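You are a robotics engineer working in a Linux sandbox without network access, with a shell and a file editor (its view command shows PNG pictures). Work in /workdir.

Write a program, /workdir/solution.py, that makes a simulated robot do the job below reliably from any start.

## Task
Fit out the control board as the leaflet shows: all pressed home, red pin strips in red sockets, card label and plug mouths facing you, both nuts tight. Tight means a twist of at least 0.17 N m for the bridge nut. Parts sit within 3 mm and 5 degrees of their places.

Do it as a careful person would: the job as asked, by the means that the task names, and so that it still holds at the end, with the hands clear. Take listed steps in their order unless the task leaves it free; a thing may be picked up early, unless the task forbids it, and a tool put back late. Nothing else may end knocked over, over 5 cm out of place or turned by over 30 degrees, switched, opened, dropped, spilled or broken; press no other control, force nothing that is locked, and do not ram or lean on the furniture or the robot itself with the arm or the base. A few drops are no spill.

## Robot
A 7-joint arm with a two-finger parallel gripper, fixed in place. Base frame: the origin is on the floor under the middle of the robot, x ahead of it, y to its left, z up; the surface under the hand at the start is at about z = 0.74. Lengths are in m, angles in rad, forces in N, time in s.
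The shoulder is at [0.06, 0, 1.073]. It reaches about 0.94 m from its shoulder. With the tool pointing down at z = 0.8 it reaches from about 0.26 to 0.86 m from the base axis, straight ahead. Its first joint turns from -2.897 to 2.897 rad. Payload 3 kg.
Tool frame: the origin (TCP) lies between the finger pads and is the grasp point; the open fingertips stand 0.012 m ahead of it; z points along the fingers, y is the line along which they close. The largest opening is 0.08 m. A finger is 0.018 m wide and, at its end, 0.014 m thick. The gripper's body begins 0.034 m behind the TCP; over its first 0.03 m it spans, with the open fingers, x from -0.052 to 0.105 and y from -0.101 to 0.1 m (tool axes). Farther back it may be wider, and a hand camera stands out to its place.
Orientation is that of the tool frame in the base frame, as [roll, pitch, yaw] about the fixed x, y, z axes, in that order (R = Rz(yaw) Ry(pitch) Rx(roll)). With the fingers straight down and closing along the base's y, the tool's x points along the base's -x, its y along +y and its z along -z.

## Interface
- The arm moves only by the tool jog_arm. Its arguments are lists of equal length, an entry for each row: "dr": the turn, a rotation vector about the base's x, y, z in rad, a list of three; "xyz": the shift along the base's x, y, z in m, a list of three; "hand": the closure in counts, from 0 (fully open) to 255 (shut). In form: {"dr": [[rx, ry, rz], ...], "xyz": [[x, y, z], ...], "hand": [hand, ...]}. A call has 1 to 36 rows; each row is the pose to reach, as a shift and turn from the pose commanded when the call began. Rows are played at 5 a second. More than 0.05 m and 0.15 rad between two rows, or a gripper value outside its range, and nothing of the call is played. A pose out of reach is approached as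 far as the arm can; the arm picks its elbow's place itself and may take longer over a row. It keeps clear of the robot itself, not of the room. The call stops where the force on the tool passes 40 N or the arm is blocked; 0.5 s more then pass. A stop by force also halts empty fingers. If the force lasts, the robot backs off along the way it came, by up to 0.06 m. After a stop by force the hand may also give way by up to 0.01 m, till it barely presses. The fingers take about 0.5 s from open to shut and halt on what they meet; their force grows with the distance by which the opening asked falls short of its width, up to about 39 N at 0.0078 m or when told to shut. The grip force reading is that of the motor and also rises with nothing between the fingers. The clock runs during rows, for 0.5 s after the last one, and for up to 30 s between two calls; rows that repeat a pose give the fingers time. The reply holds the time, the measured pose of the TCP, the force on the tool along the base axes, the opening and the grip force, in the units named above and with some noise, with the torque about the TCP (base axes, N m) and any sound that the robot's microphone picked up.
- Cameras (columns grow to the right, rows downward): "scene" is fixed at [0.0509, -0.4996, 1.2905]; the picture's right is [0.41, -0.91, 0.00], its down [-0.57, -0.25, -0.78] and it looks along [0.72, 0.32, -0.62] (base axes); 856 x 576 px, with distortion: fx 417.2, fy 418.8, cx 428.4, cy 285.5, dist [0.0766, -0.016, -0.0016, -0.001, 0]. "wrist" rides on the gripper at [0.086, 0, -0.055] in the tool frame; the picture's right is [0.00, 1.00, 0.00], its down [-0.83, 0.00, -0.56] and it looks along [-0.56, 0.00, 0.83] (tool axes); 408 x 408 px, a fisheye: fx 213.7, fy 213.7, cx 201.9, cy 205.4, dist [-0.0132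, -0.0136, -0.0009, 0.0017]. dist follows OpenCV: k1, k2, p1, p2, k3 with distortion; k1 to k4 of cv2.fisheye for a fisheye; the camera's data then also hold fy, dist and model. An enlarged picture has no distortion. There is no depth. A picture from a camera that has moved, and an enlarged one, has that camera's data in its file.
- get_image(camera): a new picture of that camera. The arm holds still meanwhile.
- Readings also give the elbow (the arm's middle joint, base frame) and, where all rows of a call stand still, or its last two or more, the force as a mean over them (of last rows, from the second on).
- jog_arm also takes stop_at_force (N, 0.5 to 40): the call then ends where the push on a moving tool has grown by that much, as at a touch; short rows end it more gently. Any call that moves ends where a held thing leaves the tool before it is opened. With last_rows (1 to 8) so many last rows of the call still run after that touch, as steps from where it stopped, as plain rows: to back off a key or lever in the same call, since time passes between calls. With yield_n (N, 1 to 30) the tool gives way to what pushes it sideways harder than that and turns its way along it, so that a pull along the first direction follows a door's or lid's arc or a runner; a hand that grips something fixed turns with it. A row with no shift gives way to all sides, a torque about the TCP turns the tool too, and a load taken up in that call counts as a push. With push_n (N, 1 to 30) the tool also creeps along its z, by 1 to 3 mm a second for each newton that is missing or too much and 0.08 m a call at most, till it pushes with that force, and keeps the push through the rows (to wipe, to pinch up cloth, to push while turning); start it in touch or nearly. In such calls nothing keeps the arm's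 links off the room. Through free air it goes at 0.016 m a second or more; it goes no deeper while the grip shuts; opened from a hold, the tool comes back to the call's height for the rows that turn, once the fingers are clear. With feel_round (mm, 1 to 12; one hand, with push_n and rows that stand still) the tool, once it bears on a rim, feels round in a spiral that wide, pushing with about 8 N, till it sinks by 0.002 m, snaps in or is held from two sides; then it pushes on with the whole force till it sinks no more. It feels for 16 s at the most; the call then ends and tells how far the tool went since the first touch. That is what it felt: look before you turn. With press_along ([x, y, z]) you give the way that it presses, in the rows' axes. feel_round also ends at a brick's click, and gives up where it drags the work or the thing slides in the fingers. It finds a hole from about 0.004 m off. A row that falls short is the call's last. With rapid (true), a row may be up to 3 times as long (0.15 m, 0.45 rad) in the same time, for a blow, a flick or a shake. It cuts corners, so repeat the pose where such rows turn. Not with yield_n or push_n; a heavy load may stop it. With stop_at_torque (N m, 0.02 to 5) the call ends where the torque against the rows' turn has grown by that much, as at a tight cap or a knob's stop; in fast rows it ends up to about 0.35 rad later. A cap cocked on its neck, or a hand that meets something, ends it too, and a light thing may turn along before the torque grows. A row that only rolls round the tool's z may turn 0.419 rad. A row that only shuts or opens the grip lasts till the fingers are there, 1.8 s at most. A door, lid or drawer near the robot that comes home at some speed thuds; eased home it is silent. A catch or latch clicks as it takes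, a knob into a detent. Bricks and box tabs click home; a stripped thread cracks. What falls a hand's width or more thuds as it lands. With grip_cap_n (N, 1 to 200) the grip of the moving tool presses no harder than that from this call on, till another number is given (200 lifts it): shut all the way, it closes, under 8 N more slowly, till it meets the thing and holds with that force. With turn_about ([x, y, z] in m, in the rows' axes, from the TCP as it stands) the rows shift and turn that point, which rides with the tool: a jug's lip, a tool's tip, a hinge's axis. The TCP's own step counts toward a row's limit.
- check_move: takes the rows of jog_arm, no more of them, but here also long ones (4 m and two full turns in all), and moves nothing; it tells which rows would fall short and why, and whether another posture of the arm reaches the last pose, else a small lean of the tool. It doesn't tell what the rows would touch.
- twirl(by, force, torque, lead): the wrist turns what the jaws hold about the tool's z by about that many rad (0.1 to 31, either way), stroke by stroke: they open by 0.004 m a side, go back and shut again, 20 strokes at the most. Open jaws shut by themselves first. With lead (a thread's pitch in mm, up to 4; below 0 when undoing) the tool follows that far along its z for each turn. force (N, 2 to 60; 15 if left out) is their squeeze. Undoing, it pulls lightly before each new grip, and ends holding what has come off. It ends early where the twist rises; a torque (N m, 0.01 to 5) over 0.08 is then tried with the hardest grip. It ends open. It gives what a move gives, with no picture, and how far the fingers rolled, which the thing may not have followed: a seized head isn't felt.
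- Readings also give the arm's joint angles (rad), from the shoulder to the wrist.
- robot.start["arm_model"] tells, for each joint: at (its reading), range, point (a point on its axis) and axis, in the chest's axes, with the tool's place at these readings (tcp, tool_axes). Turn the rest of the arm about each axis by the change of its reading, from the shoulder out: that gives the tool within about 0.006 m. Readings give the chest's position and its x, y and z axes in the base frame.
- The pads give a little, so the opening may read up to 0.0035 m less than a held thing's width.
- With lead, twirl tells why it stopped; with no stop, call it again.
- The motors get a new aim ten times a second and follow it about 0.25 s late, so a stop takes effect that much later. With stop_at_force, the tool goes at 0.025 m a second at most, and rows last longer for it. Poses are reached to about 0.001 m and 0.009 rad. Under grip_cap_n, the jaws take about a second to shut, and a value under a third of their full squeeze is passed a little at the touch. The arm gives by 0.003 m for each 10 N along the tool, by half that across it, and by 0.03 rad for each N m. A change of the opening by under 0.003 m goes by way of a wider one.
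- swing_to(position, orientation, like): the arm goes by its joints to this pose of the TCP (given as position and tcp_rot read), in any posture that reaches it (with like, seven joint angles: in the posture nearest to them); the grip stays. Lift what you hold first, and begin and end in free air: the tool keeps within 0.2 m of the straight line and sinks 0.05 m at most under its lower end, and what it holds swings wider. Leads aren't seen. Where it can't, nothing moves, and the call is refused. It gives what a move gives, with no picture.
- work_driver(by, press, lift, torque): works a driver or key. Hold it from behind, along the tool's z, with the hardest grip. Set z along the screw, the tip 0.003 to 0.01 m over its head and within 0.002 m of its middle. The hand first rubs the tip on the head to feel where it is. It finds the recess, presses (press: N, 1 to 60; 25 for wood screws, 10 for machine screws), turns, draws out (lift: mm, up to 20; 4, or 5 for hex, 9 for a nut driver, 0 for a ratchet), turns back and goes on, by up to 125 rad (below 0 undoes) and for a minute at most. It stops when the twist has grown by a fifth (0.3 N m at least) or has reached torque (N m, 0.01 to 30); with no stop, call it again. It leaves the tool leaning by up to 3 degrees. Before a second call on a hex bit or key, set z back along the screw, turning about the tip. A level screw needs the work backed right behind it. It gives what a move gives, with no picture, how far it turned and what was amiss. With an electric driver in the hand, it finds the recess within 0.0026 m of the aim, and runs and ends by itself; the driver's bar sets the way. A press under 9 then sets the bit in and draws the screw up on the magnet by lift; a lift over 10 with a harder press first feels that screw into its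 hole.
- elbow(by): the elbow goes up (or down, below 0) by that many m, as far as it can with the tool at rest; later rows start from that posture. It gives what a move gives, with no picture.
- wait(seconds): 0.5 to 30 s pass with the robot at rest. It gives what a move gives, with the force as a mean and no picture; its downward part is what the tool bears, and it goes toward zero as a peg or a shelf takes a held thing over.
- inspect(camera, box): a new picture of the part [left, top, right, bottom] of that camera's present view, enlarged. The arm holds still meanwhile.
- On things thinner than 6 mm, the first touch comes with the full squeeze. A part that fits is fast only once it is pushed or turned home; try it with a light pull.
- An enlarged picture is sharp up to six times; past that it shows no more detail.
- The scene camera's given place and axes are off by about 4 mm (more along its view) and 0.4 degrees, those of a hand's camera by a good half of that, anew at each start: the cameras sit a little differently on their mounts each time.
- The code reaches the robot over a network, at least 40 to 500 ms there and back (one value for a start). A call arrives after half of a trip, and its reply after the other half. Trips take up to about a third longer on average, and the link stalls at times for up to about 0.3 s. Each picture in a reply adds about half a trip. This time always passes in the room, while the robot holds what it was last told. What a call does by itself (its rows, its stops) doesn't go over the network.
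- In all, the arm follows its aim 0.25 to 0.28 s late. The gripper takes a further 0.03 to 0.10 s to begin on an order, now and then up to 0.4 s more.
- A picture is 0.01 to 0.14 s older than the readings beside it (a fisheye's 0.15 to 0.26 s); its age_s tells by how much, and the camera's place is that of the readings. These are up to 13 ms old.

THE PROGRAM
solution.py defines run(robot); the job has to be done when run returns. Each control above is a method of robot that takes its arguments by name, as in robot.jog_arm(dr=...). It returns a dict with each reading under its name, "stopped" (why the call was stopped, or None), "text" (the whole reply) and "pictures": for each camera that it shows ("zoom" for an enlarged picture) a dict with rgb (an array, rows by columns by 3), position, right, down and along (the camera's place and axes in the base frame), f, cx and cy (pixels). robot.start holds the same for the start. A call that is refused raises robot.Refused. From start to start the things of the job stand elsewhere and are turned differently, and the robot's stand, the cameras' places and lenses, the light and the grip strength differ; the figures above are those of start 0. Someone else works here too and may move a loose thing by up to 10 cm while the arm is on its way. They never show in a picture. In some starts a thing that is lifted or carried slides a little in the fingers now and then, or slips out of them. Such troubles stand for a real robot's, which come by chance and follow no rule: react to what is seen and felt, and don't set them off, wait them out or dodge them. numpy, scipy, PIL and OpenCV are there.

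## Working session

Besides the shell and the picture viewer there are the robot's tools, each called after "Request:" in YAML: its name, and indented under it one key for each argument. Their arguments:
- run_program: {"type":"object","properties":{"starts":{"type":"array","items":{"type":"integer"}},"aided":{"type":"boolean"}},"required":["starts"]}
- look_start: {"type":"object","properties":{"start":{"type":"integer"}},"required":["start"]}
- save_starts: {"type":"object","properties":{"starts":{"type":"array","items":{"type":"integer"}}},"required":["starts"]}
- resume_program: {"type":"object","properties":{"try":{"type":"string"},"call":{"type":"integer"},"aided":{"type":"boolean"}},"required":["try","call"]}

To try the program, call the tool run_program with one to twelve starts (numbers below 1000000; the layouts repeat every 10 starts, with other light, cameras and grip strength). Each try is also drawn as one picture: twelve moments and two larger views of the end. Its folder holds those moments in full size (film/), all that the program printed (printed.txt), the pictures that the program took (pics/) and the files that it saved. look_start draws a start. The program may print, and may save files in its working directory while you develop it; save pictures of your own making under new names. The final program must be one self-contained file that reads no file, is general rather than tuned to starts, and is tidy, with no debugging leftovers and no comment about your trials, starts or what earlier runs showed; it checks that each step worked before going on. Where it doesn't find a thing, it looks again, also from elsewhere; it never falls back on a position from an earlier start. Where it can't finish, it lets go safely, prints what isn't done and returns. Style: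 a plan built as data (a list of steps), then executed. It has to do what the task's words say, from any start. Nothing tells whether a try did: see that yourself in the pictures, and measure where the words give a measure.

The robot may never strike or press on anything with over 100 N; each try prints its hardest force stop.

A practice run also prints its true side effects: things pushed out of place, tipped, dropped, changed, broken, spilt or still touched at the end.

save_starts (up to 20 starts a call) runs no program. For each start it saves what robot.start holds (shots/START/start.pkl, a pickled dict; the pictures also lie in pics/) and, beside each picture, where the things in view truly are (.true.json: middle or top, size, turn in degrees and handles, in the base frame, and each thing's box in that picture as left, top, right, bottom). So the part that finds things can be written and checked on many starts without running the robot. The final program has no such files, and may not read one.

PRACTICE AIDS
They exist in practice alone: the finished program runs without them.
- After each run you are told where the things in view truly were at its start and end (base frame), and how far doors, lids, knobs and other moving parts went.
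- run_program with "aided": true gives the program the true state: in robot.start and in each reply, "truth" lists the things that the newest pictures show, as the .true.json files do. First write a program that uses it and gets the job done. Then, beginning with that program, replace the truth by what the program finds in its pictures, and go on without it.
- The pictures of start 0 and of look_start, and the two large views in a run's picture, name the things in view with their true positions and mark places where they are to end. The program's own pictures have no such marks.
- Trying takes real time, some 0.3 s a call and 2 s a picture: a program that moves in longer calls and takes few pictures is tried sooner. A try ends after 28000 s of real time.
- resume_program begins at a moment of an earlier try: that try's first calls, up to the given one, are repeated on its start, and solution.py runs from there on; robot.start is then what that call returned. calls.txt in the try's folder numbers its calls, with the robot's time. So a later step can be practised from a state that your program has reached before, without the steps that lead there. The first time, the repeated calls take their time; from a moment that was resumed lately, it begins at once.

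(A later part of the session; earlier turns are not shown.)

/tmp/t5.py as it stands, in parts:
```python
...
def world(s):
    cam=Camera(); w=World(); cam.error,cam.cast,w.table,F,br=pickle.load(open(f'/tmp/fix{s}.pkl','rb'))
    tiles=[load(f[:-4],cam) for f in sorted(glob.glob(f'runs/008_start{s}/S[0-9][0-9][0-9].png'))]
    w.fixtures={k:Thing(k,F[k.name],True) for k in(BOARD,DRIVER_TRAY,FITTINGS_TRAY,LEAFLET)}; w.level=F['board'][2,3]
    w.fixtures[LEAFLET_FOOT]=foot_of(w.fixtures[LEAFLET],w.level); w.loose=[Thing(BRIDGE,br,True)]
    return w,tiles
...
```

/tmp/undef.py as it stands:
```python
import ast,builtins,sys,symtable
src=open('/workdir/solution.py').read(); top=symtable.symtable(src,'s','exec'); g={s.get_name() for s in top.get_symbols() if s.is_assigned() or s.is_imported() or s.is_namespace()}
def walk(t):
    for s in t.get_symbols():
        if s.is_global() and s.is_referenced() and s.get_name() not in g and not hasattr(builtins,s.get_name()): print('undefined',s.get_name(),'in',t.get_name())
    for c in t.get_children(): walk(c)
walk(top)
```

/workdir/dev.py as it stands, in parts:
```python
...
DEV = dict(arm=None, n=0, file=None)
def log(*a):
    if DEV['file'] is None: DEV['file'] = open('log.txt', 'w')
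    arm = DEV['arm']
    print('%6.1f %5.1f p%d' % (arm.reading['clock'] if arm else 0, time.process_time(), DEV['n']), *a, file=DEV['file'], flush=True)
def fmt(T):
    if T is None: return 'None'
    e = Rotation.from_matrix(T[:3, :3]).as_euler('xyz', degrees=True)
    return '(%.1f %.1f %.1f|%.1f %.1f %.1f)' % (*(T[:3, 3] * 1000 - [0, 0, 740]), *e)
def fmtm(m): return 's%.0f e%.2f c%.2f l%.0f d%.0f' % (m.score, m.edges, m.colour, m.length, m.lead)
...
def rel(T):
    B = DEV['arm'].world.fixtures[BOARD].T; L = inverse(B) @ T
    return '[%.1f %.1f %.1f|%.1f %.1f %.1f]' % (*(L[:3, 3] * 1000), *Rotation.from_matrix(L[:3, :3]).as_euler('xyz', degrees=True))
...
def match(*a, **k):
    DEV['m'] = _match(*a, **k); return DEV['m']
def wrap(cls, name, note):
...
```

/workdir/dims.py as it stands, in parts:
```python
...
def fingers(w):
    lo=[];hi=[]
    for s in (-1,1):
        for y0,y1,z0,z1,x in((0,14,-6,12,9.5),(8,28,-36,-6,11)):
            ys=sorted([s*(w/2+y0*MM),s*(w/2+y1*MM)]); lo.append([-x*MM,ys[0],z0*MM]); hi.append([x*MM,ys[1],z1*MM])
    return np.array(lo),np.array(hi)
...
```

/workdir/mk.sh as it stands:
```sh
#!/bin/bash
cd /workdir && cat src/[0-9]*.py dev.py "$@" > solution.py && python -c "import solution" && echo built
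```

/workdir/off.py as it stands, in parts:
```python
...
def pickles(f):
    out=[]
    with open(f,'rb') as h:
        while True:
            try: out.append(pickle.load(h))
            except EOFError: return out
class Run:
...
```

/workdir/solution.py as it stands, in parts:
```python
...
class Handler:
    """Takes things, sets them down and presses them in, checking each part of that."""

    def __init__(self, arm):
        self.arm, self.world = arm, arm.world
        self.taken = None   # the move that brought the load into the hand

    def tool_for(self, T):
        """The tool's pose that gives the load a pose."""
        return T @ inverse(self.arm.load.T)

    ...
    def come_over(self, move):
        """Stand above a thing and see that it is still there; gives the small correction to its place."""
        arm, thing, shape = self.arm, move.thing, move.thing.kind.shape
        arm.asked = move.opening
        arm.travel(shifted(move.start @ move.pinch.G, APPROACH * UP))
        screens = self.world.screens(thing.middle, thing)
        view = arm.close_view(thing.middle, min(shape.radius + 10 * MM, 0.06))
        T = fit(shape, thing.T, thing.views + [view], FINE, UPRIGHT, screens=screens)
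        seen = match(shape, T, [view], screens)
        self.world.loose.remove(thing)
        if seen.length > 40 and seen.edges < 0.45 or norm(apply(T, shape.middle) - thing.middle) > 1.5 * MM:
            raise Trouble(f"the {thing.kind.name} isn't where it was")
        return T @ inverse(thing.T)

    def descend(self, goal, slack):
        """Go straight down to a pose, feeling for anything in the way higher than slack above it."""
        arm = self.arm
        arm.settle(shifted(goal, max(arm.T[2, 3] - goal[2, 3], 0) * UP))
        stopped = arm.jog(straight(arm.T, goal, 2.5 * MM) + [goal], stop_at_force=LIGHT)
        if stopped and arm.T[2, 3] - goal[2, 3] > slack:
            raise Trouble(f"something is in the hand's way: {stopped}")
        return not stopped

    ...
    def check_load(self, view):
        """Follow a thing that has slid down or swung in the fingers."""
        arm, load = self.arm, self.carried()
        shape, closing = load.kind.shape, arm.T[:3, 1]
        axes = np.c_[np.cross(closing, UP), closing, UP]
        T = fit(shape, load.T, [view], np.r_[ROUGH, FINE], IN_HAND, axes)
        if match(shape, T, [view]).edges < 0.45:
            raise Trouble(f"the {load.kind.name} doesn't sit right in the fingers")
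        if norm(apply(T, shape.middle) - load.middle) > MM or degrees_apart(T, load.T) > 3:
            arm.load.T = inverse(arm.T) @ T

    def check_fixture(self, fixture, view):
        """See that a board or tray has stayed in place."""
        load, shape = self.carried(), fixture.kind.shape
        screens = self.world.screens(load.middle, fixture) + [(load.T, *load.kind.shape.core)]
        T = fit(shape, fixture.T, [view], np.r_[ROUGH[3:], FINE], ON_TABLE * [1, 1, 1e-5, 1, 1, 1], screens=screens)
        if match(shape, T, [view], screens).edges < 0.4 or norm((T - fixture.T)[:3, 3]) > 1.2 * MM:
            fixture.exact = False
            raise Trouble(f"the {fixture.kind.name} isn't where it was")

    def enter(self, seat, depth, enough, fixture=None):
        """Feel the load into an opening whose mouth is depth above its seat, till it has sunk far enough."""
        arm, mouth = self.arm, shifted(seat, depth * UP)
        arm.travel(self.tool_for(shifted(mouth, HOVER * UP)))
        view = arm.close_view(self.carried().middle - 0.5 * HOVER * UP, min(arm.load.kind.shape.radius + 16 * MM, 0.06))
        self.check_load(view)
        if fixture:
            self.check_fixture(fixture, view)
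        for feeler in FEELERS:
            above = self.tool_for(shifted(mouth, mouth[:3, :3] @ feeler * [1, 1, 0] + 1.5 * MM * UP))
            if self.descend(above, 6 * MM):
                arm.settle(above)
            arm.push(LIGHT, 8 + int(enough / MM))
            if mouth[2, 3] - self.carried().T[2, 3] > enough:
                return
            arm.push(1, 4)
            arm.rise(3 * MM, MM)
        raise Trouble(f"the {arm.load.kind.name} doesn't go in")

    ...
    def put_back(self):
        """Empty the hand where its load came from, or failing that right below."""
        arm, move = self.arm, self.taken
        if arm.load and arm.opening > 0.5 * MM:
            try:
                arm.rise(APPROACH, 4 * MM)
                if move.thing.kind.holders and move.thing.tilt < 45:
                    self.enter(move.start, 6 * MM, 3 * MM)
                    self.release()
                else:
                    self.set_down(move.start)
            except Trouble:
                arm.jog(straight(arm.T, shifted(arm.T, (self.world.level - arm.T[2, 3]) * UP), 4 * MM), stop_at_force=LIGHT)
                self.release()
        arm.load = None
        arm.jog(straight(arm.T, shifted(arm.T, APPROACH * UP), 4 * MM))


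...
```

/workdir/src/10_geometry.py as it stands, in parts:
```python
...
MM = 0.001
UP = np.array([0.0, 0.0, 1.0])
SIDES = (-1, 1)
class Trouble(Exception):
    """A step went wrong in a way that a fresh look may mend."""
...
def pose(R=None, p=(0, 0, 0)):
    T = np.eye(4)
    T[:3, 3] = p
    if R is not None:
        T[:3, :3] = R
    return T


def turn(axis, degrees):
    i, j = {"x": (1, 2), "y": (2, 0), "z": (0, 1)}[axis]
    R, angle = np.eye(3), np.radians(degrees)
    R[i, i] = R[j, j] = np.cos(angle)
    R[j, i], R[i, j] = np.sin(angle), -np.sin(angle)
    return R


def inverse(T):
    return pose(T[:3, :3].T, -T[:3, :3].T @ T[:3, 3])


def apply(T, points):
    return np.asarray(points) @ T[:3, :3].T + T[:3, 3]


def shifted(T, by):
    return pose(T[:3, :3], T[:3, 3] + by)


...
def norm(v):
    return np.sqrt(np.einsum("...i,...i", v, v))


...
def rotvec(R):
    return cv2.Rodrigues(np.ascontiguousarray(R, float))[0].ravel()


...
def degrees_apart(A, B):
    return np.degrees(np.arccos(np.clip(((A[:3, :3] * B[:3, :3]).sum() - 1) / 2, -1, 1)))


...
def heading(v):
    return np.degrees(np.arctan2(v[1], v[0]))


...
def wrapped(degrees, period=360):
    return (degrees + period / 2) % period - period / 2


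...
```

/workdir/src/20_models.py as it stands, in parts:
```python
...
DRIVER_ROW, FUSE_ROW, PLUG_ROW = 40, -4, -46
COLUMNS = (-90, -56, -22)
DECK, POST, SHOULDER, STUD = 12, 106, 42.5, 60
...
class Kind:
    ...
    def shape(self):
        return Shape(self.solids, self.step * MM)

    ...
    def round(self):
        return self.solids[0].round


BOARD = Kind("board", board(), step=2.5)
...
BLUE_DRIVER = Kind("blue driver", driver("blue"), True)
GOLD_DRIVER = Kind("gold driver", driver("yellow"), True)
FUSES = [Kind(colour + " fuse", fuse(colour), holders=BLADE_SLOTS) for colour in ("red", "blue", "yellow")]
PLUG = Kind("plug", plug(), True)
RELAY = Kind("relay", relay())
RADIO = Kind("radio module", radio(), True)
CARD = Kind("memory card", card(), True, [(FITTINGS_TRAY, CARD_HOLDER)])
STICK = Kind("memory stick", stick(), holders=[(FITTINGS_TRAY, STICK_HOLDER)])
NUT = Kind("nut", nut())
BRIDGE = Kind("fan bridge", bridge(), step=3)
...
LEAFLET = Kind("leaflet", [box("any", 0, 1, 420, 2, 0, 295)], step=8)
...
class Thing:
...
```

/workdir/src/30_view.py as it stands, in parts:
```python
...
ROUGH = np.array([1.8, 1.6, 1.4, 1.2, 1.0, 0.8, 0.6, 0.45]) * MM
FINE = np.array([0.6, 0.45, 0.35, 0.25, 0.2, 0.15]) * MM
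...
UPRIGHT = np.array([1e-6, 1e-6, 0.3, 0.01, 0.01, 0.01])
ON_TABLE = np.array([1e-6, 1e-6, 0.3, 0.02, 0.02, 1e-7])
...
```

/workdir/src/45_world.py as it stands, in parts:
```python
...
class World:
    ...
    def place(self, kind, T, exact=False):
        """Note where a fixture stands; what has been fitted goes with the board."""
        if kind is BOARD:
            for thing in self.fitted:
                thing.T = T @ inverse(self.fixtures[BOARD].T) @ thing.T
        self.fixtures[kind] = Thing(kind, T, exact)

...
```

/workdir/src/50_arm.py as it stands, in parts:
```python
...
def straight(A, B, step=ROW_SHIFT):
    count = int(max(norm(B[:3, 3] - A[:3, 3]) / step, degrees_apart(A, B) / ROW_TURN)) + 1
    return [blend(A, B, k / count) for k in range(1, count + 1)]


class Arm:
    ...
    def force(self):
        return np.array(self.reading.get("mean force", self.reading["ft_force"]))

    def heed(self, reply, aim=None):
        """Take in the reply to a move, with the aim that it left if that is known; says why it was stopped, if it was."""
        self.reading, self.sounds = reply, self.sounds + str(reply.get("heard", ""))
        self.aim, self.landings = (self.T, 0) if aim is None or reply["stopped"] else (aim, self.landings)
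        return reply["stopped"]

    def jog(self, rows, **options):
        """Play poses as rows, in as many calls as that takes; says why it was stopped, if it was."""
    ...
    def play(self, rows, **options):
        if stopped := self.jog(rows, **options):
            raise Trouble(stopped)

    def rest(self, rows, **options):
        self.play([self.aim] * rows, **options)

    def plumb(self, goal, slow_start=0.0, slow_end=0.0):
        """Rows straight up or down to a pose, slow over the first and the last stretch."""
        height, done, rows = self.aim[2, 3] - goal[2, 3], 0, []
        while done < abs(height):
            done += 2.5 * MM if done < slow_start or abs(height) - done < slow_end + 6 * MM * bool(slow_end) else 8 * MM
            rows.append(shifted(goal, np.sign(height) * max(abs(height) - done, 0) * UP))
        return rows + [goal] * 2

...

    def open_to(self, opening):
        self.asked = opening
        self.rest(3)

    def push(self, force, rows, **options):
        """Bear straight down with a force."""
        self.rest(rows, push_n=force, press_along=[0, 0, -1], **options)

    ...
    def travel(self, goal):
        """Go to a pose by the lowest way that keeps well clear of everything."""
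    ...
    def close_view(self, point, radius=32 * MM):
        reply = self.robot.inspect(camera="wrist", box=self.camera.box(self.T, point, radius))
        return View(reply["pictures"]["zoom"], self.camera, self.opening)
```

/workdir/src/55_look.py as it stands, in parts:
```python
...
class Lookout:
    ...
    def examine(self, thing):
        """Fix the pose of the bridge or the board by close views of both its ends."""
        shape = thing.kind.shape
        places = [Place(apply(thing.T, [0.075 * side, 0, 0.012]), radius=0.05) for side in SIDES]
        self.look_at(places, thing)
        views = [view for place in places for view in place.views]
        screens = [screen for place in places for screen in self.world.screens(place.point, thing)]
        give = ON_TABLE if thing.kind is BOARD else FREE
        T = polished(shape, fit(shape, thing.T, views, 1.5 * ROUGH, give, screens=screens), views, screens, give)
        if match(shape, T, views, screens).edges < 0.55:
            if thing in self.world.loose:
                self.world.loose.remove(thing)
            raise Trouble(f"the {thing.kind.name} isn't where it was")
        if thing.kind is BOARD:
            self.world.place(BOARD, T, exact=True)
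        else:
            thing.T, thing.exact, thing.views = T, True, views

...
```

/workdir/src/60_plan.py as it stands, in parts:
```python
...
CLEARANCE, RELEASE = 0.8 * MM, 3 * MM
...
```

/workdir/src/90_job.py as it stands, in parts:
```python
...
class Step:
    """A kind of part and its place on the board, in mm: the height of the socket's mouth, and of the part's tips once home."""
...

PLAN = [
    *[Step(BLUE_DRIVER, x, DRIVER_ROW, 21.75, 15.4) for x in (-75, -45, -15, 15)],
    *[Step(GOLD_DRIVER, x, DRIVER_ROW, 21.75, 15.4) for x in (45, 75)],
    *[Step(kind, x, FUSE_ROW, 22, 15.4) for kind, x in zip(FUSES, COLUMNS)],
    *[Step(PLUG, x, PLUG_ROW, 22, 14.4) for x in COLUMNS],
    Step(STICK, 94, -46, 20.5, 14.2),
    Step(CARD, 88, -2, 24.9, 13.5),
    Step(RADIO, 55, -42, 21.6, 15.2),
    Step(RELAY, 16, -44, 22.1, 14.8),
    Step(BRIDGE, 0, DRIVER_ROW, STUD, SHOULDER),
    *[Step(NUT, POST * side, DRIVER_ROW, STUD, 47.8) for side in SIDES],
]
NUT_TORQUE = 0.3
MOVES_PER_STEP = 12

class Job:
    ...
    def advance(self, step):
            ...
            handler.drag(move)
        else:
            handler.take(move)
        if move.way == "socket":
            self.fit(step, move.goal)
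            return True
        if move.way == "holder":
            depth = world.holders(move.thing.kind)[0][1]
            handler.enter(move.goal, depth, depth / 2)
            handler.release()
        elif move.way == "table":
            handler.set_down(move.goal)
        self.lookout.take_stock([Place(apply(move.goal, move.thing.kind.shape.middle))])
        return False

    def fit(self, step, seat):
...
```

```bash
cd /workdir; cat src/40_survey.py; ls runs/015* runs/016* 2>/dev/null | head -30; grep -il twirl runs/*/printed.txt runs/*/calls.txt
```

```text
# ---------------------------------------------------------------- making sense of survey pictures

PLAN_CELL, PLAN_CORNER, PLAN_SIZE = 3 * MM, np.array([0.15, -0.84]), (330, 560)


def colour_cast(views):
    """The light's and the camera's tint, judged by the wooden table that fills most of the pictures."""
    tint = np.vstack([tints(view.rgb[::8, ::8]).reshape(-1, 2) for view in views])
    warmth = tint[:, 0] - tint[:, 1]
    return np.median(tint[(warmth > 0.3) & (warmth < 1.1)], axis=0) - WOOD_TINT


def colour_plan(views, height):
    """The colour maps of the table from above, each cell from the view that sees it finest."""
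    cells = np.stack(np.meshgrid(*map(np.arange, PLAN_SIZE), indexing="ij"), -1) * PLAN_CELL + PLAN_CORNER
    points = np.c_[cells.reshape(-1, 2), np.full(cells[..., 0].size, height)]
    plan, finest = np.zeros((len(points), len(COLOURS)), np.uint8), np.zeros(len(points))
    for view in views:
        index = np.flatnonzero(view.shows(points))
        detail = view.f / norm(points[index] - view.eye)
        index, detail = index[detail > finest[index]], detail[detail > finest[index]]
        plan[index], finest[index] = view.colours(points[index]), detail
    return {name: plan[:, k].reshape(PLAN_SIZE) / np.float32(255) for k, name in enumerate(COLOURS)}


def plan_cells(points):
    return np.round((np.asarray(points)[..., :2] - PLAN_CORNER) / PLAN_CELL).astype(np.int32)[..., ::-1]


def table_outline(plan):
    wood = cv2.morphologyEx((plan["wood"] > 0.6).astype(np.uint8), cv2.MORPH_OPEN, np.ones((9, 9)))
    contours = cv2.findContours(wood, cv2.RETR_EXTERNAL, cv2.CHAIN_APPROX_SIMPLE)[0]
    corners = cv2.boxPoints(cv2.minAreaRect(max(contours, key=cv2.contourArea)))
    return corners[:, ::-1] * PLAN_CELL + PLAN_CORNER


def rectangle(x0, x1, y0, y1):
    return np.array([[x0, y0, 0], [x1, y0, 0], [x1, y1, 0], [x0, y1, 0]]) * MM


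def best_rectangle(mask, inner, outer, yaws):
    """The level pose at which the mask best fills the inner rectangle and leaves the rest of the outer one."""
    half = int(norm(outer).max() / PLAN_CELL) + 2
    best = (-1, None)
    for yaw in yaws:
        areas = np.zeros((2, 2 * half + 1, 2 * half + 1), np.float32)
        for area, corners in zip(areas, (inner, outer)):
            cells = (corners @ turn("z", yaw).T)[:, 1::-1] / PLAN_CELL + half
            cv2.fillConvexPoly(area, np.round(cells * 16).astype(np.int32), 1, shift=4)
        around = areas[1] - areas[0]
        kernel = areas[0] / areas[0].sum() - 0.5 * around / around.sum()
        scores = cv2.filter2D(mask.astype(np.float32), -1, kernel, borderType=cv2.BORDER_CONSTANT)
        cell = np.unravel_index(scores.argmax(), scores.shape)
        if scores[cell] > best[0]:
            best = scores[cell], pose(turn("z", yaw), (*(np.array(cell) * PLAN_CELL + PLAN_CORNER), 0))
    return best


def find_fixtures(views, tiles, level):
    """The table's outline, and the board, trays and leaflet (None for one that isn't found)."""
    plan = colour_plan(views + tiles, level + 10 * MM)
    table = table_outline(plan)
    free = cv2.fillConvexPoly(np.zeros(PLAN_SIZE, np.float32), plan_cells(table), 1)

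    def place(mask, wide, deep, yaws, kinds, quarters):
        inner = rectangle(-wide / 2, wide / 2, -deep / 2, deep / 2)
        outer = rectangle(-wide / 2 - 15, wide / 2 + 15, -deep / 2 - 15, deep / 2 + 15)
        score, T = best_rectangle(mask * free, inner, outer, yaws)
        if score < 0.4:
            return None
        cv2.fillConvexPoly(free, plan_cells(apply(T, outer)), 0)
        T = shifted(T, level * UP)
        near = [view for view in tiles if view.inside(apply(T, inner * [[[0]], [[0.8]]]).reshape(-1, 3)).any()]
        trials = [(match(kind.shape, fit(kind.shape, T @ pose(turn("z", 90 * k)), near, 2 * ROUGH[::2], ON_TABLE), near), kind)
                  for kind in kinds for k in quarters]
        best, kind = max(trials, key=lambda trial: trial[0].edges + trial[0].colour)
        return Thing(kind, fit(kind.shape, best.T, near, ROUGH, ON_TABLE))

    found = {BOARD: place(plan["green"], 230, 135, range(0, 180, 2), [BOARD], (0, 2))}
    trays = [DRIVER_TRAY, FITTINGS_TRAY]
    for _ in range(2):
        thing = place(plan["grey"], 250, 250, range(0, 90, 2), trays, range(4))
        if thing:
            found[thing.kind] = thing
            trays.remove(thing.kind)
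    found.update(dict.fromkeys(trays))
    paper = np.maximum(plan["white"], plan["grey"]) * free
    score, T = best_rectangle(paper, rectangle(-205, 205, 0, 15), rectangle(-245, 245, -18, 15), range(-130, -49, 2))
    T = shifted(T, (level + 7 * MM) * UP) @ pose(turn("x", -LEAFLET_LEAN))
    T = fit(LEAFLET.shape, T, views + tiles, np.r_[4 * ROUGH, ROUGH[3:]], ON_TABLE)
    found[LEAFLET] = Thing(LEAFLET, T) if score > 0.4 else None
    return table, found


def foot_of(leaflet, level):
    T = leaflet.T @ pose(turn("x", LEAFLET_LEAN))
    return Thing(LEAFLET_FOOT, pose(T[:3, :3], (*T[:2, 3], level)))


def find_bridge(views, things, level):
    """The bridge's pose from its orange plate, which may lie aslant on something."""
    plan = colour_plan(views, level + 14 * MM)
    mask = plan["orange"].copy()
    for thing in things:
        if thing.kind is LEAFLET:
            cv2.fillConvexPoly(mask, plan_cells(apply(foot_of(thing, level).T, rectangle(-300, 300, 0, 600))), 0)
    mask = np.maximum(mask, plan["black"] * cv2.dilate(cv2.erode(mask, np.ones((3, 3))), np.ones((17, 17))))
    score, T = best_rectangle(mask, rectangle(-116, 116, -22, 22), rectangle(-131, 131, -37, 37), range(0, 180, 2))
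    if score < 0.4:
        return None
    T = shifted(T, (level + 11 * MM) * UP)
    near = [view for view in views if view.inside(apply(T, BRIDGE.shape.corners)).any()]
    starts = [fit(BRIDGE.shape, T @ pose(turn("x", roll)), near, 2.5 * ROUGH[::2]) for roll in (0, -15, 15)]
    return best_match(BRIDGE, starts, near, ())


def silhouette(view, points):
    return cv2.convexHull(np.round(np.clip(view.pixels(points), -4000, 4000)).astype(np.int32))


def strays(view, things, table, level):
    """Places in a view where something shows that none of the known things explains, with its size in mm squared."""
    size, scale = view.rgb.shape[:2], view.scale(view.on_plane(np.array(view.rgb.shape[1::-1]) / 2, level))
    hues = [COLOURS.index(name) for name in ("blue", "purple", "red", "green", "yellow")]
    known = np.zeros((len(COLOURS), *size), np.uint8)
    busy, covered, circuit = np.zeros((3, *size), np.uint8)
    for thing in things:
        if thing.kind not in (BOARD, DRIVER_TRAY, FITTINGS_TRAY):
            cv2.fillConvexPoly(covered, silhouette(view, apply(thing.T, thing.kind.shape.corners)), 1)
            continue
        cv2.fillConvexPoly(circuit if thing.kind is BOARD else known[-1], silhouette(view, apply(thing.T, thing.kind.solids[0].corners)), 1)
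        for solid in thing.kind.solids[1:]:
            for mask in (busy, known[COLOURS.index(solid.colour)]):
                cv2.fillConvexPoly(mask, silhouette(view, apply(thing.T, solid.corners)), 1)

    def kernel(mm):
        return cv2.getStructuringElement(cv2.MORPH_ELLIPSE, (2 * max(1, round(mm * MM * scale / 2)) + 1,) * 2)

    def opened(mask, mm):
        return cv2.morphologyEx(mask.astype(np.uint8), cv2.MORPH_OPEN, kernel(mm))

    light, colours = view.rgb.max(-1), colour_maps(cv2.GaussianBlur(view.rgb, (0, 0), 0.7), view.camera.cast, view.usual)
    pcb = np.median(light[circuit > 0]) if circuit.any() else 0
    odd = np.zeros(size, np.uint8)
    for k in hues:
        hued = (colours[..., k] > 170) & (cv2.dilate(known[k], kernel(4)) == 0)
        if COLOURS[k] == "green":
            hued &= (cv2.dilate(circuit, kernel(6)) == 0) | (light > 1.7 * pcb)
        odd |= opened(hued, 3)
    busy = cv2.dilate(busy, kernel(7))
    odd |= opened((circuit > 0) & (busy == 0) & (colours[..., COLOURS.index("metal")] > 200) & (light > 1.3 * pcb), 8)
    gy, gx = np.gradient(view.soft, axis=(0, 1))
    edges = (np.sqrt(gx * gx + gy * gy).max(-1) > 0.055) & (busy == 0) & (circuit == 0)
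    edges &= cv2.dilate(covered, kernel(7)) == 0
    odd |= opened(cv2.morphologyEx(edges.astype(np.uint8), cv2.MORPH_CLOSE, kernel(14)), 8)
    ground = view.on_plane(np.stack(np.meshgrid(np.arange(0, size[1], 4), np.arange(0, size[0], 4)), -1), level)
    valid = view.shows(ground.reshape(-1, 3)).reshape(ground.shape[:2]) & (inset_in(table, ground) > 12 * MM)
    valid &= view.f / norm(ground - view.eye) > 600
    valid = cv2.erode(cv2.resize(valid.astype(np.uint8), size[::-1], interpolation=cv2.INTER_NEAREST), np.ones((11, 11)))
    odd = cv2.morphologyEx(odd * valid * (cv2.dilate(covered, kernel(5)) == 0), cv2.MORPH_CLOSE, kernel(5))
    places = []
    for contour in cv2.findContours(odd, cv2.RETR_EXTERNAL, cv2.CHAIN_APPROX_NONE)[0]:
        ground = view.on_plane(contour[:, 0], level + 11 * MM)[:, :2].astype(np.float32)
        (x, y), sides, angle = cv2.minAreaRect(ground)
        area = cv2.contourArea(cv2.convexHull(ground)) / MM ** 2
        if area > 30 and min(sides) > 3 * MM:
            along, length = bearing(angle + 90 * (sides[1] > sides[0])), max(sides)
            places += [(np.array([x, y, level + 11 * MM]) + t * along, area) for t in spaced(-length / 2, length / 2, 26 * MM)]
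    return places


def inset_in(corners, points):
    """How far points lie inside a convex outline."""
    inward = unit(np.roll(corners, -1, 0) - corners)[:, ::-1] * [-1, 1]
    inward *= np.sign(inward[0] @ (corners.mean(0) - corners[0]))
    return (points[..., :2] @ inward.T - (corners * inward).sum(1)).min(-1)
runs/015_start0:
b_scene.pkl
b_scene.png
bfar.pkl
bfar.png
bheld.pkl
bheld.png
bnear.pkl
bnear.png
bover.pkl
bover.png
bpre.pkl
bpre.png
calls.txt
film
film.png
nut0_after.pkl
nut0_after.png
nut0_held.pkl
nut0_held.png
nut0_held_o.png
nut0_over.pkl
nut0_over.png
nut0_over_o.png
nut0_pre.pkl
nut0_pre.png
nut0_pre_o.png
nut0_scene.pkl
nut0_scene.png
nut1_after.pkl
runs/015_start0/printed.txt
runs/016_start0/printed.txt
runs/015_start0/calls.txt
runs/016_start0/calls.txt
```

```bash
cd /workdir; cut -c1-260 runs/015_start0/printed.txt | head -60; echo; cut -c1-330 runs/016_start0/printed.txt | head -40
```

```text
shut 651.0 [0.5808 0.2828 0.7621] F [0.31, -0.1, -0.08] o 0.0433 38.8  
STOP stopped in row 7: the held thing left the tool; the commanded pose is now the measured one
up 654.5 [0.581  0.283  0.8577] F [0.04, 0.07, -0.17] o 0.0 27.0  
push 43.8 670.1 [0.6956 0.0144 0.7914] F [0.29, -0.05, 0.16] o 0.0 28.2  
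push 25.4 673.2 [0.6948 0.0143 0.773 ] F [-0.19, -0.04, 0.58] o 0.0 27.2  
[]
nut0 shut 697.5 [ 0.4855 -0.2202  0.7576] F [0.06, 0.06, 0.12] o 0.0227 38.6  
lifted 699.1 [ 0.4857 -0.2199  0.7889] F [-0.6, -0.1, 0.4] o 0.0227 39.2  
up 701.9 [ 0.4857 -0.2206  0.8982] F [-0.04, -0.14, -0.14] o 0.0227 39.0  
nut0_held shift [ 0.11 -0.24 -0.27] turn [ 0.  0. -0.]
nut0_over shift [-0.4   0.28  0.17] turn [-0.   0.1 -0. ]
push 52.0 717.2 [ 0.7017 -0.0911  0.8091] F [-0.53, -0.5, 0.88] o 0.0227 39.0  
    [0.12, -0.02, -0.01] -0.21 {"joints allow a turn about the tool's z of": [2.793, -4.014]} None
twirl 50.5 779.6 [ 0.7025 -0.0913  0.8076] F [0.12, 0.1, 0.05] o 0.0368 0.0  
    [0.01, 0.03, -0.01] 1.96 {'fingers rolled': 18.151, 'strokes': 7} None
[]
twirl 50.2 840.3 [ 0.7027 -0.0915  0.8073] F [-0.02, 0.11, -0.03] o 0.0365 0.0  
    [-0.01, -0.01, -0.02] 1.95 {'fingers rolled': 15.708, 'strokes': 6} None
[]
twirl 49.8 875.3 [ 0.7033 -0.0915  0.8069] F [0.15, -0.02, -0.03] o 0.0357 0.1 the twist at the wrist rose to the torqu 
    [-0.01, 0.0, 0.03] 0.65 {'fingers rolled': 4.73, 'strokes': 4} the twist at the wrist rose to the torque asked for
[]
clock: 875.3
position: [0.7033, -0.0915, 0.8069]
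tcp_rot: [3.131, -0.019, 2.215]
ft_force: [1.0, 0.1, 1.1]
mean force: [0.15, -0.02, -0.03]
moment: [-0.01, 0.0, 0.03]
opening: 0.0357
gripper_force: 0.1
joint angles: [0.016, 0.688, -0.171, 1.801, 0.208, 0.677, 0.648]
elbow: [0.323, -0.0127, 1.2667]
chest position: [-0.0, 0.0, 1.0731]
chest axes: [[1.0, 0.0, 0.0], [0.0, 1.0, 0.0], [0.0, 0.0, 1.0]]
fingers rolled: 4.73
strokes: 4
stopped: the twist at the wrist rose to the torque asked for
[('memory card', [0.66, -0.077, 0.768], -86.0, 0, [0.752, 0.784])]
nut1 shut 898.7 [ 0.534  -0.1109  0.7574] F [-0.01, 0.06, -0.11] o 0.0224 39.5  
lifted 900.2 [ 0.5343 -0.1104  0.7876] F [-0.5, 0.0, -0.1] o 0.0225 38.8  
up 903.0 [ 0.5349 -0.1094  0.898 ] F [0.3, 0.02, -0.29] o 0.0225 39.5  
nut1_held shift [0.76 0.37 0.19] turn [ 0.  -0.2  0. ]
nut1_over shift [0.54 0.13 0.31] turn [-0.  -0.1 -0. ]
push 52.0 916.8 [0.6882 0.1206 0.8089] F [-0.86, -0.15, 1.58] o 0.0225 39.2  
    [-0.02, 0.04, 0.01] 0.13 {"joints allow a turn about the tool's z of": [2.443, -4.363]} None
twirl 50.6 977.9 [0.6877 0.1206 0.8075] F [-0.03, 0.26, -0.56] o 0.0357 0.0  
    [-0.03, -0.02, 0.01] 2.01 {'fingers rolled': 17.802, 'strokes': 7} None
[]
twirl 48.6 1047.7 [0.6887 0.1203 0.8055] F [-0.29, 0.1, -0.13] o 0.0357 0.0  
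    [-0.02, 0.01, 0.03] 2.0 {'fingers rolled': 18.85, 'strokes': 7} None
[]
twirl 47.8 1123.0 [0.6883 0.1199 0.8047] F [0.15, -0.16, 0.07] o 0.0366 0.1 the twist at the wrist rose to the torqu 
    [0.03, -0.03, 0.0] -1.23 {'fingers rolled': 11.816, 'strokes': 8} the twist at the wrist rose to the torque asked for
[]
clock: 1123.0
position: [0.6883, 0.1199, 0.8047]
tcp_rot: [3.138, 0.002, -1.626]
ft_force: [-0.6, -0.3, 0.2]
mean force: [0.15, -0.16, 0.07]
moment: [0.03, -0.03, 0.0]

shut 8.7 [0.5807 0.283  0.7617] F [-0.11, 0.05, 0.09] o 0.0434 38.7  
up 10.3 [0.5806 0.283  0.7918] F [0.1, -0.6, -1.1] o 0.0434 38.9  
up 11.9 [0.5806 0.2823 0.8221] F [1.1, 0.6, -1.0] o 0.0434 39.1  
up 13.5 [0.5809 0.2824 0.8523] F [-0.3, 0.3, -1.0] o 0.0434 38.7  
up 15.1 [0.5808 0.2824 0.8827] F [-0.5, -0.3, -1.0] o 0.0434 38.2  
push 43.6 30.9 [0.695  0.0148 0.7908] F [0.09, -0.09, -0.74] o 0.0434 38.8  
push 43.5 34.1 [0.6948 0.0147 0.7907] F [-0.63, -0.16, 3.53] o 0.0434 39.0  
[('fan bridge', [0.695, 0.015, 0.79], -87.0, 0, [0.783, 0.797])]
nut0 shut 58.1 [ 0.4855 -0.2199  0.7582] F [-0.07, 0.08, -0.01] o 0.0227 39.1  
lifted 59.7 [ 0.4856 -0.2197  0.7877] F [-0.3, -0.3, 0.4] o 0.0227 39.0  
up 62.4 [ 0.4853 -0.2196  0.8976] F [0.01, -0.27, -0.31] o 0.0227 38.6  
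nut0_held shift [ 0.29 -0.91 -0.11] turn [ 0.  -0.1 -0. ]
push 51.8 74.8 [ 0.7018 -0.0917  0.8095] F [-0.65, 0.09, 1.32] o 0.0227 38.8  
    [0.0, 0.07, 0.03] -0.21 {} None
twirl 50.3 137.1 [ 0.7017 -0.0919  0.808 ] F [-0.01, 0.04, -0.03] o 0.0368 0.1  
    [-0.03, -0.02, -0.02] 1.95 {'fingers rolled': 18.151, 'strokes': 7} None
twirl 49.8 206.8 [ 0.7011 -0.0919  0.8075] F [-0.16, -0.08, 0.01] o 0.0359 0.0  
    [0.01, -0.02, 0.01] 1.96 {'fingers rolled': 18.85, 'strokes': 7} None
twirl 50.4 267.3 [ 0.7007 -0.092   0.8081] F [-0.07, 0.03, 0.04] o 0.0364 0.1 the twist at the wrist rose to the torqu 
    [-0.01, 0.02, -0.01] 1.42 {'fingers rolled': 11.886, 'strokes': 6} the twist at the wrist rose to the torque asked for
shut 269.1 [ 0.7006 -0.092   0.8081] F [-0.45, 0.18, 0.29] o 0.0221 39.1  
    [-0.06, -0.19, -0.01] 1.42 {} None
twist 270.6 [ 0.7006 -0.092   0.8081] F [-0.02, -0.06, 0.24] o 0.0221 38.6  
    [0.03, 0.14, 0.18] 1.43 {} None
twist 272.2 [ 0.7006 -0.0919  0.8081] F [-0.1, -0.35, 0.43] o 0.0221 38.9  
    [-0.06, -0.17, 0.1] 1.45 {} None
twist 273.8 [ 0.7006 -0.0919  0.8081] F [0.07, -0.67, 0.31] o 0.0221 39.0  
    [0.06, 0.12, 0.21] 1.47 {} None
twist 275.4 [ 0.7006 -0.0919  0.8081] F [0.28, 0.18, 0.54] o 0.0221 39.1  
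    [-0.05, 0.0, 0.15] 1.48 {} None
twist 276.9 [ 0.7006 -0.0919  0.8081] F [0.51, -0.01, 0.77] o 0.0221 38.9  
    [0.01, -0.04, 0.14] 1.5 {} None
nut1 shut 301.2 [ 0.5339 -0.1103  0.7572] F [-0.11, -0.09, 0.1] o 0.023 38.7  
lifted 302.8 [ 0.5337 -0.1107  0.7877] F [0.2, -0.6, -0.6] o 0.023 39.5  
up 305.5 [ 0.5346 -0.1107  0.8978] F [0.29, 0.13, 0.14] o 0.023 39.2  
nut1_held shift [-0.13  0.81 -0.32] turn [-0.  -0.1  0. ]
push 51.5 319.3 [0.6882 0.1199 0.8082] F [-0.47, -0.11, 1.33] o 0.023 38.9  
    [0.03, 0.0, 0.02] 0.15 {} None
twirl 49.8 381.7 [0.6873 0.1202 0.8065] F [0.25, -0.01, 0.3] o 0.037 0.1  
    [-0.02, 0.01, 0.02] 1.99 {'fingers rolled': 17.802, 'strokes': 7} None
```

```bash
cd /workdir; python - <<'E'
from off import *
c=pickles('runs/025_start3/calls.pkl') if os.path.exists('runs/025_start3/calls.pkl') else []
r=[d for d in c if d.get('truth')]
print(len(c),len(r))
for n in ['020_start1','020_start2','020_start3','020_start4','020_start5','021_start6','021_start7','021_start8','021_start9','021_start0']:
    R=Run(n); W=R.world; B=W.fixtures[BOARD].T; L=W.fixtures[LEAFLET]
    pts=apply(L.T,L.kind.shape.cloud); out=[]
    for s in SIDES:
        p=apply(B,[POST*MM*s,DRIVER_ROW*MM,0]); sel=(pts[:,2]>W.level+0.085)
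        out.append(round(1000*norm((pts[sel]-p)[:,:2]).min()))
    print(n,fmt(B),out)
print(R.raw[30]['truth'][:2] if R.raw[30]['truth'] else None)
E
ls shots/0 2>/dev/null; ls shots/0/pics 2>/dev/null; head -c 900 shots/0/pics/*wrist.true.json
```

```text
0 0
020_start1 (645.9 60.9 0.0|0.0 0.0 -91.8) [160, 167]
020_start2 (647.4 102.3 -0.1|0.0 0.0 -94.7) [175, 193]
020_start3 (669.0 -3.1 0.2|0.0 0.0 -86.2) [161, 147]
020_start4 (683.8 50.5 0.1|-0.0 -0.0 -89.9) [120, 127]
020_start5 (661.5 53.0 -0.1|-0.0 -0.0 88.0) [243, 235]
021_start6 (518.9 -32.8 -0.0|0.0 -0.0 3.7) [444, 232]
021_start7 (579.1 9.4 0.1|-0.0 0.0 -166.0) [166, 371]
021_start8 (634.2 93.8 0.1|0.0 0.0 -85.6) [192, 176]
021_start9 (660.3 47.5 0.2|-0.0 -0.0 -90.5) [153, 154]
021_start0 (655.6 12.2 0.1|-0.0 0.0 -86.2) [167, 144]
pics
start.pkl
000_scene.json
000_scene.png
000_scene.true.json
000_wrist.json
000_wrist.png
000_wrist.true.json
{"time_s": 0.0, "things": [{"name": "control board", "centre": [0.656, 0.012, 0.77], "size": [0.25, 0.156, 0.06], "yaw": -86.0, "tilt": 0, "foot_top_z": [0.74, 0.8], "box": [68, 217, 185, 283]}, {"name": "fan bridge", "centre": [0.581, 0.283, 0.761], "size": [0.232, 0.044, 0.014], "yaw": -90.0, "tilt": 0, "foot_top_z": [0.754, 0.768], "box": [195, 216, 310, 240]}, {"name": "blue stepper driver", "centre": [0.41, 0.199, 0.751], "size": [0.02, 0.016, 0.022], "yaw": -41.0, "tilt": 0, "foot_top_z": [0.74, 0.762], "box": [206, 129, 223, 145]}, {"name": "blue stepper driver", "centre": [0.881, 0.336, 0.751], "size": [0.02, 0.016, 0.022], "yaw": 78.0, "tilt": 0, "foot_top_z": [0.74, 0.762], "box": [250, 297, 259, 306]}, {"name": "blue stepper driver", "centre": [0.473, 0.019, 0.751], "size": [0.02, 0.016, 0.022], "yaw": 152.0, "tilt": 0, "foot_top_z": [0.74, 0.762], "box": [104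, 168, 116, 183]}Traceback (most recent call last):
  File "<stdin>", line 12, in <module>
KeyError: 'truth'
```

```bash
cd /workdir; cp -r src old/src_0500; python - <<'E'
import re
s=open('src/50_arm.py').read()
old=s[s.index("    def plumb(self"):s.index("    def open_to(")]
new='''    def plumb(self, goal, step=2.5 * MM):
        """Rows straight up or down to a pose."""
        height = self.aim[2, 3] - goal[2, 3]
        return [shifted(goal, z * UP) for z in np.linspace(height, 0, int(abs(height) / step) + 2)[1:]] + [goal] * 2

    def rise(self, height):
        self.play(self.plumb(shifted(self.aim, height * UP), 4 * MM))

'''
s=s.replace(old,new)
open('src/50_arm.py','w').write(s)
E
cat > src/70_hands.py <<'E'


# ---------------------------------------------------------------- handling things

APPROACH, HOVER = 30 * MM, 12 * MM
LIGHT, FIRM = 4, 18     # N
NUT_TORQUE = 0.26       # N m
FEELERS = np.array([(0, 0, 0), (0, 1, 0), (0, -1, 0), (1, 0, 0), (-1, 0, 0), (0, 2, 0), (0, -2, 0), (2, 0, 0), (-2, 0, 0)]) * 0.9 * MM
IN_HAND = np.array([1e-6, 1e-6, 1e-6, 0.002, 1e-7, 0.005])
SPIRALS = [0, 2, 3, 4]


class Handler:
    """Takes things, sets them down and presses them in, checking each part of that."""

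    def __init__(self, arm):
        self.arm, self.world = arm, arm.world
        self.taken = None   # the move that brought the load into the hand

    def tool_for(self, T):
        """The tool's pose that gives the load a pose."""
        return T @ inverse(self.arm.load.T)

    def carried(self):
        return Thing(self.arm.load.kind, self.arm.T @ self.arm.load.T)

    def come_over(self, move):
        """Stand above a thing and see that it is still there; gives the small correction to its place."""
        arm, thing, shape = self.arm, move.thing, move.thing.kind.shape
        arm.asked = move.opening
        arm.travel(shifted(move.start @ move.pinch.G, APPROACH * UP))
        screens = self.world.screens(thing.middle, thing)
        view = arm.close_view(thing.middle, min(shape.radius + 10 * MM, 0.06))
        T = fit(shape, thing.T, thing.views + [view], FINE, UPRIGHT, screens=screens)
        seen = match(shape, T, [view], screens)
        self.world.loose.remove(thing)
        if seen.length > 40 and seen.edges < 0.45 or norm(apply(T, shape.middle) - thing.middle) > 1.5 * MM:
            raise Trouble(f"the {thing.kind.name} isn't where it was")
        return T @ inverse(thing.T)

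    def descend(self, goal, slack):
        """Go straight down to a pose, feeling for anything in the way higher than slack above it."""
        arm = self.arm
        stopped = arm.jog(arm.plumb(goal), stop_at_force=LIGHT)
        if stopped and arm.T[2, 3] - goal[2, 3] > slack:
            raise Trouble(f"something is in the hand's way: {stopped}")

    def weight(self, rows=4):
        self.arm.rest(rows)
        return -self.arm.force[2]

    def check_grip(self):
        width = self.taken.pinch.width
        if not max(0.6 * width - 1.5 * MM, 0.7 * MM) < self.arm.opening < width + 2 * MM:
            raise Trouble(f"the grip on the {self.taken.thing.kind.name} failed")

    def take(self, move):
        arm, kind, G = self.arm, move.thing.kind, move.pinch.G
        start, self.taken = self.come_over(move) @ move.start, move
        empty = self.weight()
        self.descend(start @ G, 2.5 * MM)
        arm.open_to(0)
        try:
            self.check_grip()
        except Trouble:
            arm.open_to(move.opening)
            raise
        off = inverse(arm.T) @ start @ G
        arm.load = Thing(kind, pose(turn("y", np.degrees(rotvec(off[:3, :3])[1])), off[:3, 3] * [1, 0, 1]) @ inverse(G))
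        arm.play(arm.plumb(shifted(arm.aim, HOVER * UP)) + [shifted(arm.aim, HOVER * UP)] * 2)
        if kind is not BRIDGE and -arm.force[2] > empty + 1 and self.weight(8) > empty + 1:
            self.work_loose(empty)
            raise Trouble("it was stuck")
        arm.rise(APPROACH - HOVER)
        self.check_grip()

    def work_loose(self, empty):
        arm = self.arm
        arm.jog(arm.plumb(shifted(arm.aim, -HOVER * UP)), stop_at_force=LIGHT)
        self.release()

    def drag(self, move):
        arm = self.arm
        tool = self.come_over(move) @ move.start @ move.pinch.G
        self.descend(shifted(tool, MM * UP), 2.5 * MM)
        arm.push(LIGHT, 8)
        arm.play(straight(arm.aim, shifted(arm.aim, (move.goal - move.start)[:3, 3]), 2.5 * MM), push_n=LIGHT)
        arm.push(1, 6)
        arm.rise(APPROACH)

    def release(self):
        self.arm.open_to(self.taken.pinch.width + 2 * RELEASE)
        self.arm.load = None
        self.arm.rise(APPROACH)

    def set_down(self, goal):
        arm = self.arm
        arm.travel(shifted(self.tool_for(goal), APPROACH * UP))
        self.check_grip()
        self.descend(shifted(self.tool_for(goal), 1.5 * MM * UP), 12 * MM)
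        arm.push(2, 8)
        self.release()

    def check_load(self, view):
        """Follow a thing that has slid in the fingers."""
        arm, load = self.arm, self.carried()
        shape, closing = load.kind.shape, arm.T[:3, 1]
        axes = np.c_[np.cross(closing, UP), closing, UP]
        T = fit(shape, load.T, [view], np.r_[ROUGH, FINE], IN_HAND * [1, 1, 1, 1e-4, 1, 1], axes)
        if match(shape, T, [view]).edges < 0.45:
            raise Trouble(f"the {load.kind.name} doesn't sit right in the fingers")
        if abs(T[2, 3] - load.T[2, 3]) > 1.5 * MM:
            arm.load.T = inverse(arm.T) @ T

    def check_fixture(self, fixture, view):
        """See that a board or tray has stayed in place; gives the little that it is off."""
        load, shape = self.carried(), fixture.kind.shape
        screens = self.world.screens(load.middle, fixture) + [(load.T, *load.kind.shape.core)]
        T = fit(shape, fixture.T, [view], np.r_[ROUGH[3:], FINE], ON_TABLE * [1, 1, 1e-5, 1, 1, 1], screens=screens)
        if match(shape, T, [view], screens).edges < 0.4 or norm((T - fixture.T)[:3, 3]) > 1.5 * MM:
            fixture.exact = False
            raise Trouble(f"the {fixture.kind.name} isn't where it was")
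        return (T - fixture.T)[:3, 3]

    def hover(self, mouth, fixture=None):
        """Bring the load over an opening and look at both; gives the load's pose at the mouth."""
        arm = self.arm
        arm.travel(self.tool_for(shifted(mouth, HOVER * UP)))
        self.check_grip()
        view = arm.close_view(self.carried().middle - 0.5 * HOVER * UP, min(arm.load.kind.shape.radius + 16 * MM, 0.06))
        self.check_load(view)
        return shifted(mouth, self.check_fixture(fixture, view)) if fixture else mouth

    def slip_in(self, seat, depth, enough, fixture=None):
        """Feel the load into a roomy opening whose mouth is depth above its seat, till it has sunk far enough."""
        arm, mouth = self.arm, self.hover(shifted(seat, depth * UP), fixture)
        for feeler in FEELERS:
            self.descend(self.tool_for(shifted(mouth, mouth[:3, :3] @ feeler * [1, 1, 0] + 1.5 * MM * UP)), 6 * MM)
            arm.push(LIGHT, 8 + int(enough / MM))
            if mouth[2, 3] - self.carried().T[2, 3] > enough:
                arm.push(2, 6, yield_n=1)
                return
            arm.push(1, 4)
            arm.rise(3 * MM)
        raise Trouble(f"the {arm.load.kind.name} doesn't go in")

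    def press_home(self, seat, depth):
        """Press the load into its socket till it snaps in or withstands a light pull."""
        arm = self.arm
        for spiral in SPIRALS:
            mouth = self.hover(shifted(seat, depth * UP), self.world.fixtures[BOARD])
            self.descend(self.tool_for(shifted(mouth, 1.5 * MM * UP)), 6 * MM)
            arm.sounds = ""
            if spiral:
                arm.push(FIRM, 10, feel_round=spiral)
            else:
                arm.push(6, 6, yield_n=1)
                arm.push(FIRM, 12, yield_n=1)
            if "snap" not in arm.sounds:
                arm.push(2, 6)
                if not arm.jog(arm.plumb(shifted(arm.aim, 9 * MM * UP), 1.5 * MM), stop_at_force=LIGHT):
                    continue
            arm.push(FIRM, 6, yield_n=1)
            arm.push(2, 8, yield_n=1)
            return self.release()
        raise Trouble(f"the {arm.load.kind.name} doesn't go in")

    def tighten(self):
        """Run the nut in the hand down its stud till the twist rises."""
        arm = self.arm
        for _ in range(8):
            stopped = arm.heed(arm.robot.twirl(by=25, force=15, torque=NUT_TORQUE, lead=1))
            arm.asked, arm.load = arm.opening, None
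            if "torque asked" in str(stopped):
                return arm.rise(APPROACH)
        raise Trouble("the nut doesn't come tight")

    def put_back(self):
        """Empty the hand where its load came from, or failing that right below."""
        arm, move = self.arm, self.taken
        if arm.load and arm.opening > 0.5 * MM:
            try:
                arm.rise(APPROACH)
                if move.thing.kind.holders and move.thing.tilt < 45:
                    self.slip_in(move.start, 6 * MM, 3 * MM)
                    self.release()
                else:
                    self.set_down(move.start)
            except Trouble:
                arm.jog(arm.plumb(shifted(arm.aim, (self.world.level - arm.T[2, 3]) * UP)), stop_at_force=LIGHT)
                self.release()
        arm.load = None
        arm.jog(arm.plumb(shifted(arm.aim, APPROACH * UP), 4 * MM))
E
python - <<'E'
s=open('/workdir/src/90_job.py').read()
a=s.index("PLAN = ["); b=s.index("MOVES_PER_STEP")
s=s[:a]+'''PLAN = [
    *[Step(BLUE_DRIVER, x, DRIVER_ROW, 20.6, 14.4) for x in (-75, -45, -15, 15)],
    *[Step(GOLD_DRIVER, x, DRIVER_ROW, 20.6, 14.4) for x in (45, 75)],
    *[Step(kind, x, FUSE_ROW, 20.9, 14.6) for kind, x in zip(FUSES, COLUMNS)],
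    *[Step(PLUG, x, PLUG_ROW, 20.9, 12.9) for x in COLUMNS],
    Step(STICK, 94, -46, 19.3, 13.2),
    Step(CARD, 88, -2, 23.9, 13),
    Step(RADIO, 55, -42, 20.5, 14.3),
    Step(RELAY, 16, -44, 21, 13.3),
    Step(BRIDGE, 0, DRIVER_ROW, STUD, SHOULDER),
    *[Step(NUT, POST * side, DRIVER_ROW, STUD, 46.8) for side in SIDES],
]
'''+s[b:]
s=s.replace("handler.enter(","handler.slip_in(")
open('/workdir/src/90_job.py','w').write(s)
E
cat > hooks.py <<'E'
import os
TRUE_NAME = {'blue driver': 'blue stepper', 'gold driver': 'gold stepper', 'nut': 'nut', 'plug': 'plug', 'relay': 'relay', 'radio module': 'radio', 'memory card': 'card', 'memory stick': 'stick', 'fan bridge': 'fan bridge', 'board': 'control board'}
def truly(thing):
    """the true thing nearest to an estimated one: offset of its middle (mm, in the thing's axes), yaw and tilt"""
    ts = [t for t in DEV.get('truth') or () if 'centre' in t and max(t['size']) < 2.2 * thing.kind.shape.radius + 0.004]
    if not ts: return 'no truth'
    c = apply(thing.T, thing.kind.shape.corners); mid = (c.min(0) + c.max(0)) / 2
    t = min(ts, key=lambda t: norm(np.array(t['centre']) - mid))
    return 'TRUE %s d%s dyaw %.0f tilt %s/%.0f z%s' % (t['name'][:14], np.round((np.array(t['centre']) - mid) @ (thing.T[:3, :3] if thing.tilt < 30 else np.eye(3)) * 1000, 1), wrapped(t['yaw'] - heading(thing.T[:3, 0])), t['tilt'], thing.tilt, np.round(np.array(t['foot_top_z']) * 1000 - 740))
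wrap(Handler, 'come_over', lambda s, r, pre, m: log(' over', fmtm(DEV['m']), np.round((apply(r, m.thing.middle) - m.thing.middle) * 1000, 2), '%.1f' % degrees_apart(r, pose()), truly(m.thing)))
wrap(Handler, 'take', lambda s, r, pre, m: log(' took %.1f' % (s.arm.opening * 1000), np.round((s.arm.load.T @ m.pinch.G)[:3, 3] * 1000, 2)))
wrap(Handler, 'weight', lambda s, r, pre, *a: a and log(' weight %.2f' % r))
def _load(s, r, pre, view):
    m = DEV['m']; c = s.arm.load.kind.shape.middle; was = Thing(s.arm.load.kind, s.arm.T @ pre['load'])
    log(' load', fmtm(m), np.round((apply(m.T, c) - was.middle) @ was.T[:3, :3] * 1000, 2), 'ADOPTED' * (not np.allclose(pre['load'], s.arm.load.T)), truly(was))
wrap(Handler, 'check_load', _load)
wrap(Handler, 'check_fixture', lambda s, r, pre, f, view: log(' fixture', fmtm(DEV['m']), np.round((inverse(f.T) @ DEV['m'].T)[:2, 3] * 1000, 2)))
def _push(s, r, pre, force, rows, **o):
    log('  push', force, ' '.join('%s%s' % (k[0], v) for k, v in o.items()), (rel(s.T @ s.load.T) if s.load else rel(s.T)) if BOARD in s.world.fixtures else '', 'd', np.round((s.T - pre['T'])[:3, 3] * 1000, 1), np.round(s.force, 1), s.reading.get('heard') or '')
wrap(Arm, 'push', _push)
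for _n in ('slip_in', 'set_down', 'drag', 'put_back', 'release', 'descend', 'tighten'): wrap(Handler, _n, lambda *a, **k: None)
def _fitted(s, r, pre, step, seat):
    t = s.world.fitted[-1]; s.arm.close_view(t.middle, min(t.kind.shape.radius + 12 * MM, 0.06)); log('FITTED', t.kind.name, truly(t))
wrap(Job, 'fit', _fitted)
START = int(os.getcwd().split('start')[-1].split('/')[0]) if 'start' in os.getcwd() else 0
E
cat > t_a.py <<'E'
DEV['limit'] = 2600
if START // 10 % 2: SPIRALS = [2, 3, 4]
E
sed -i 's/dev.py "\$@"/dev.py hooks.py "$@"/' mk.sh; ./mk.sh t_a.py; python /tmp/undef.py
```

```text
built
```

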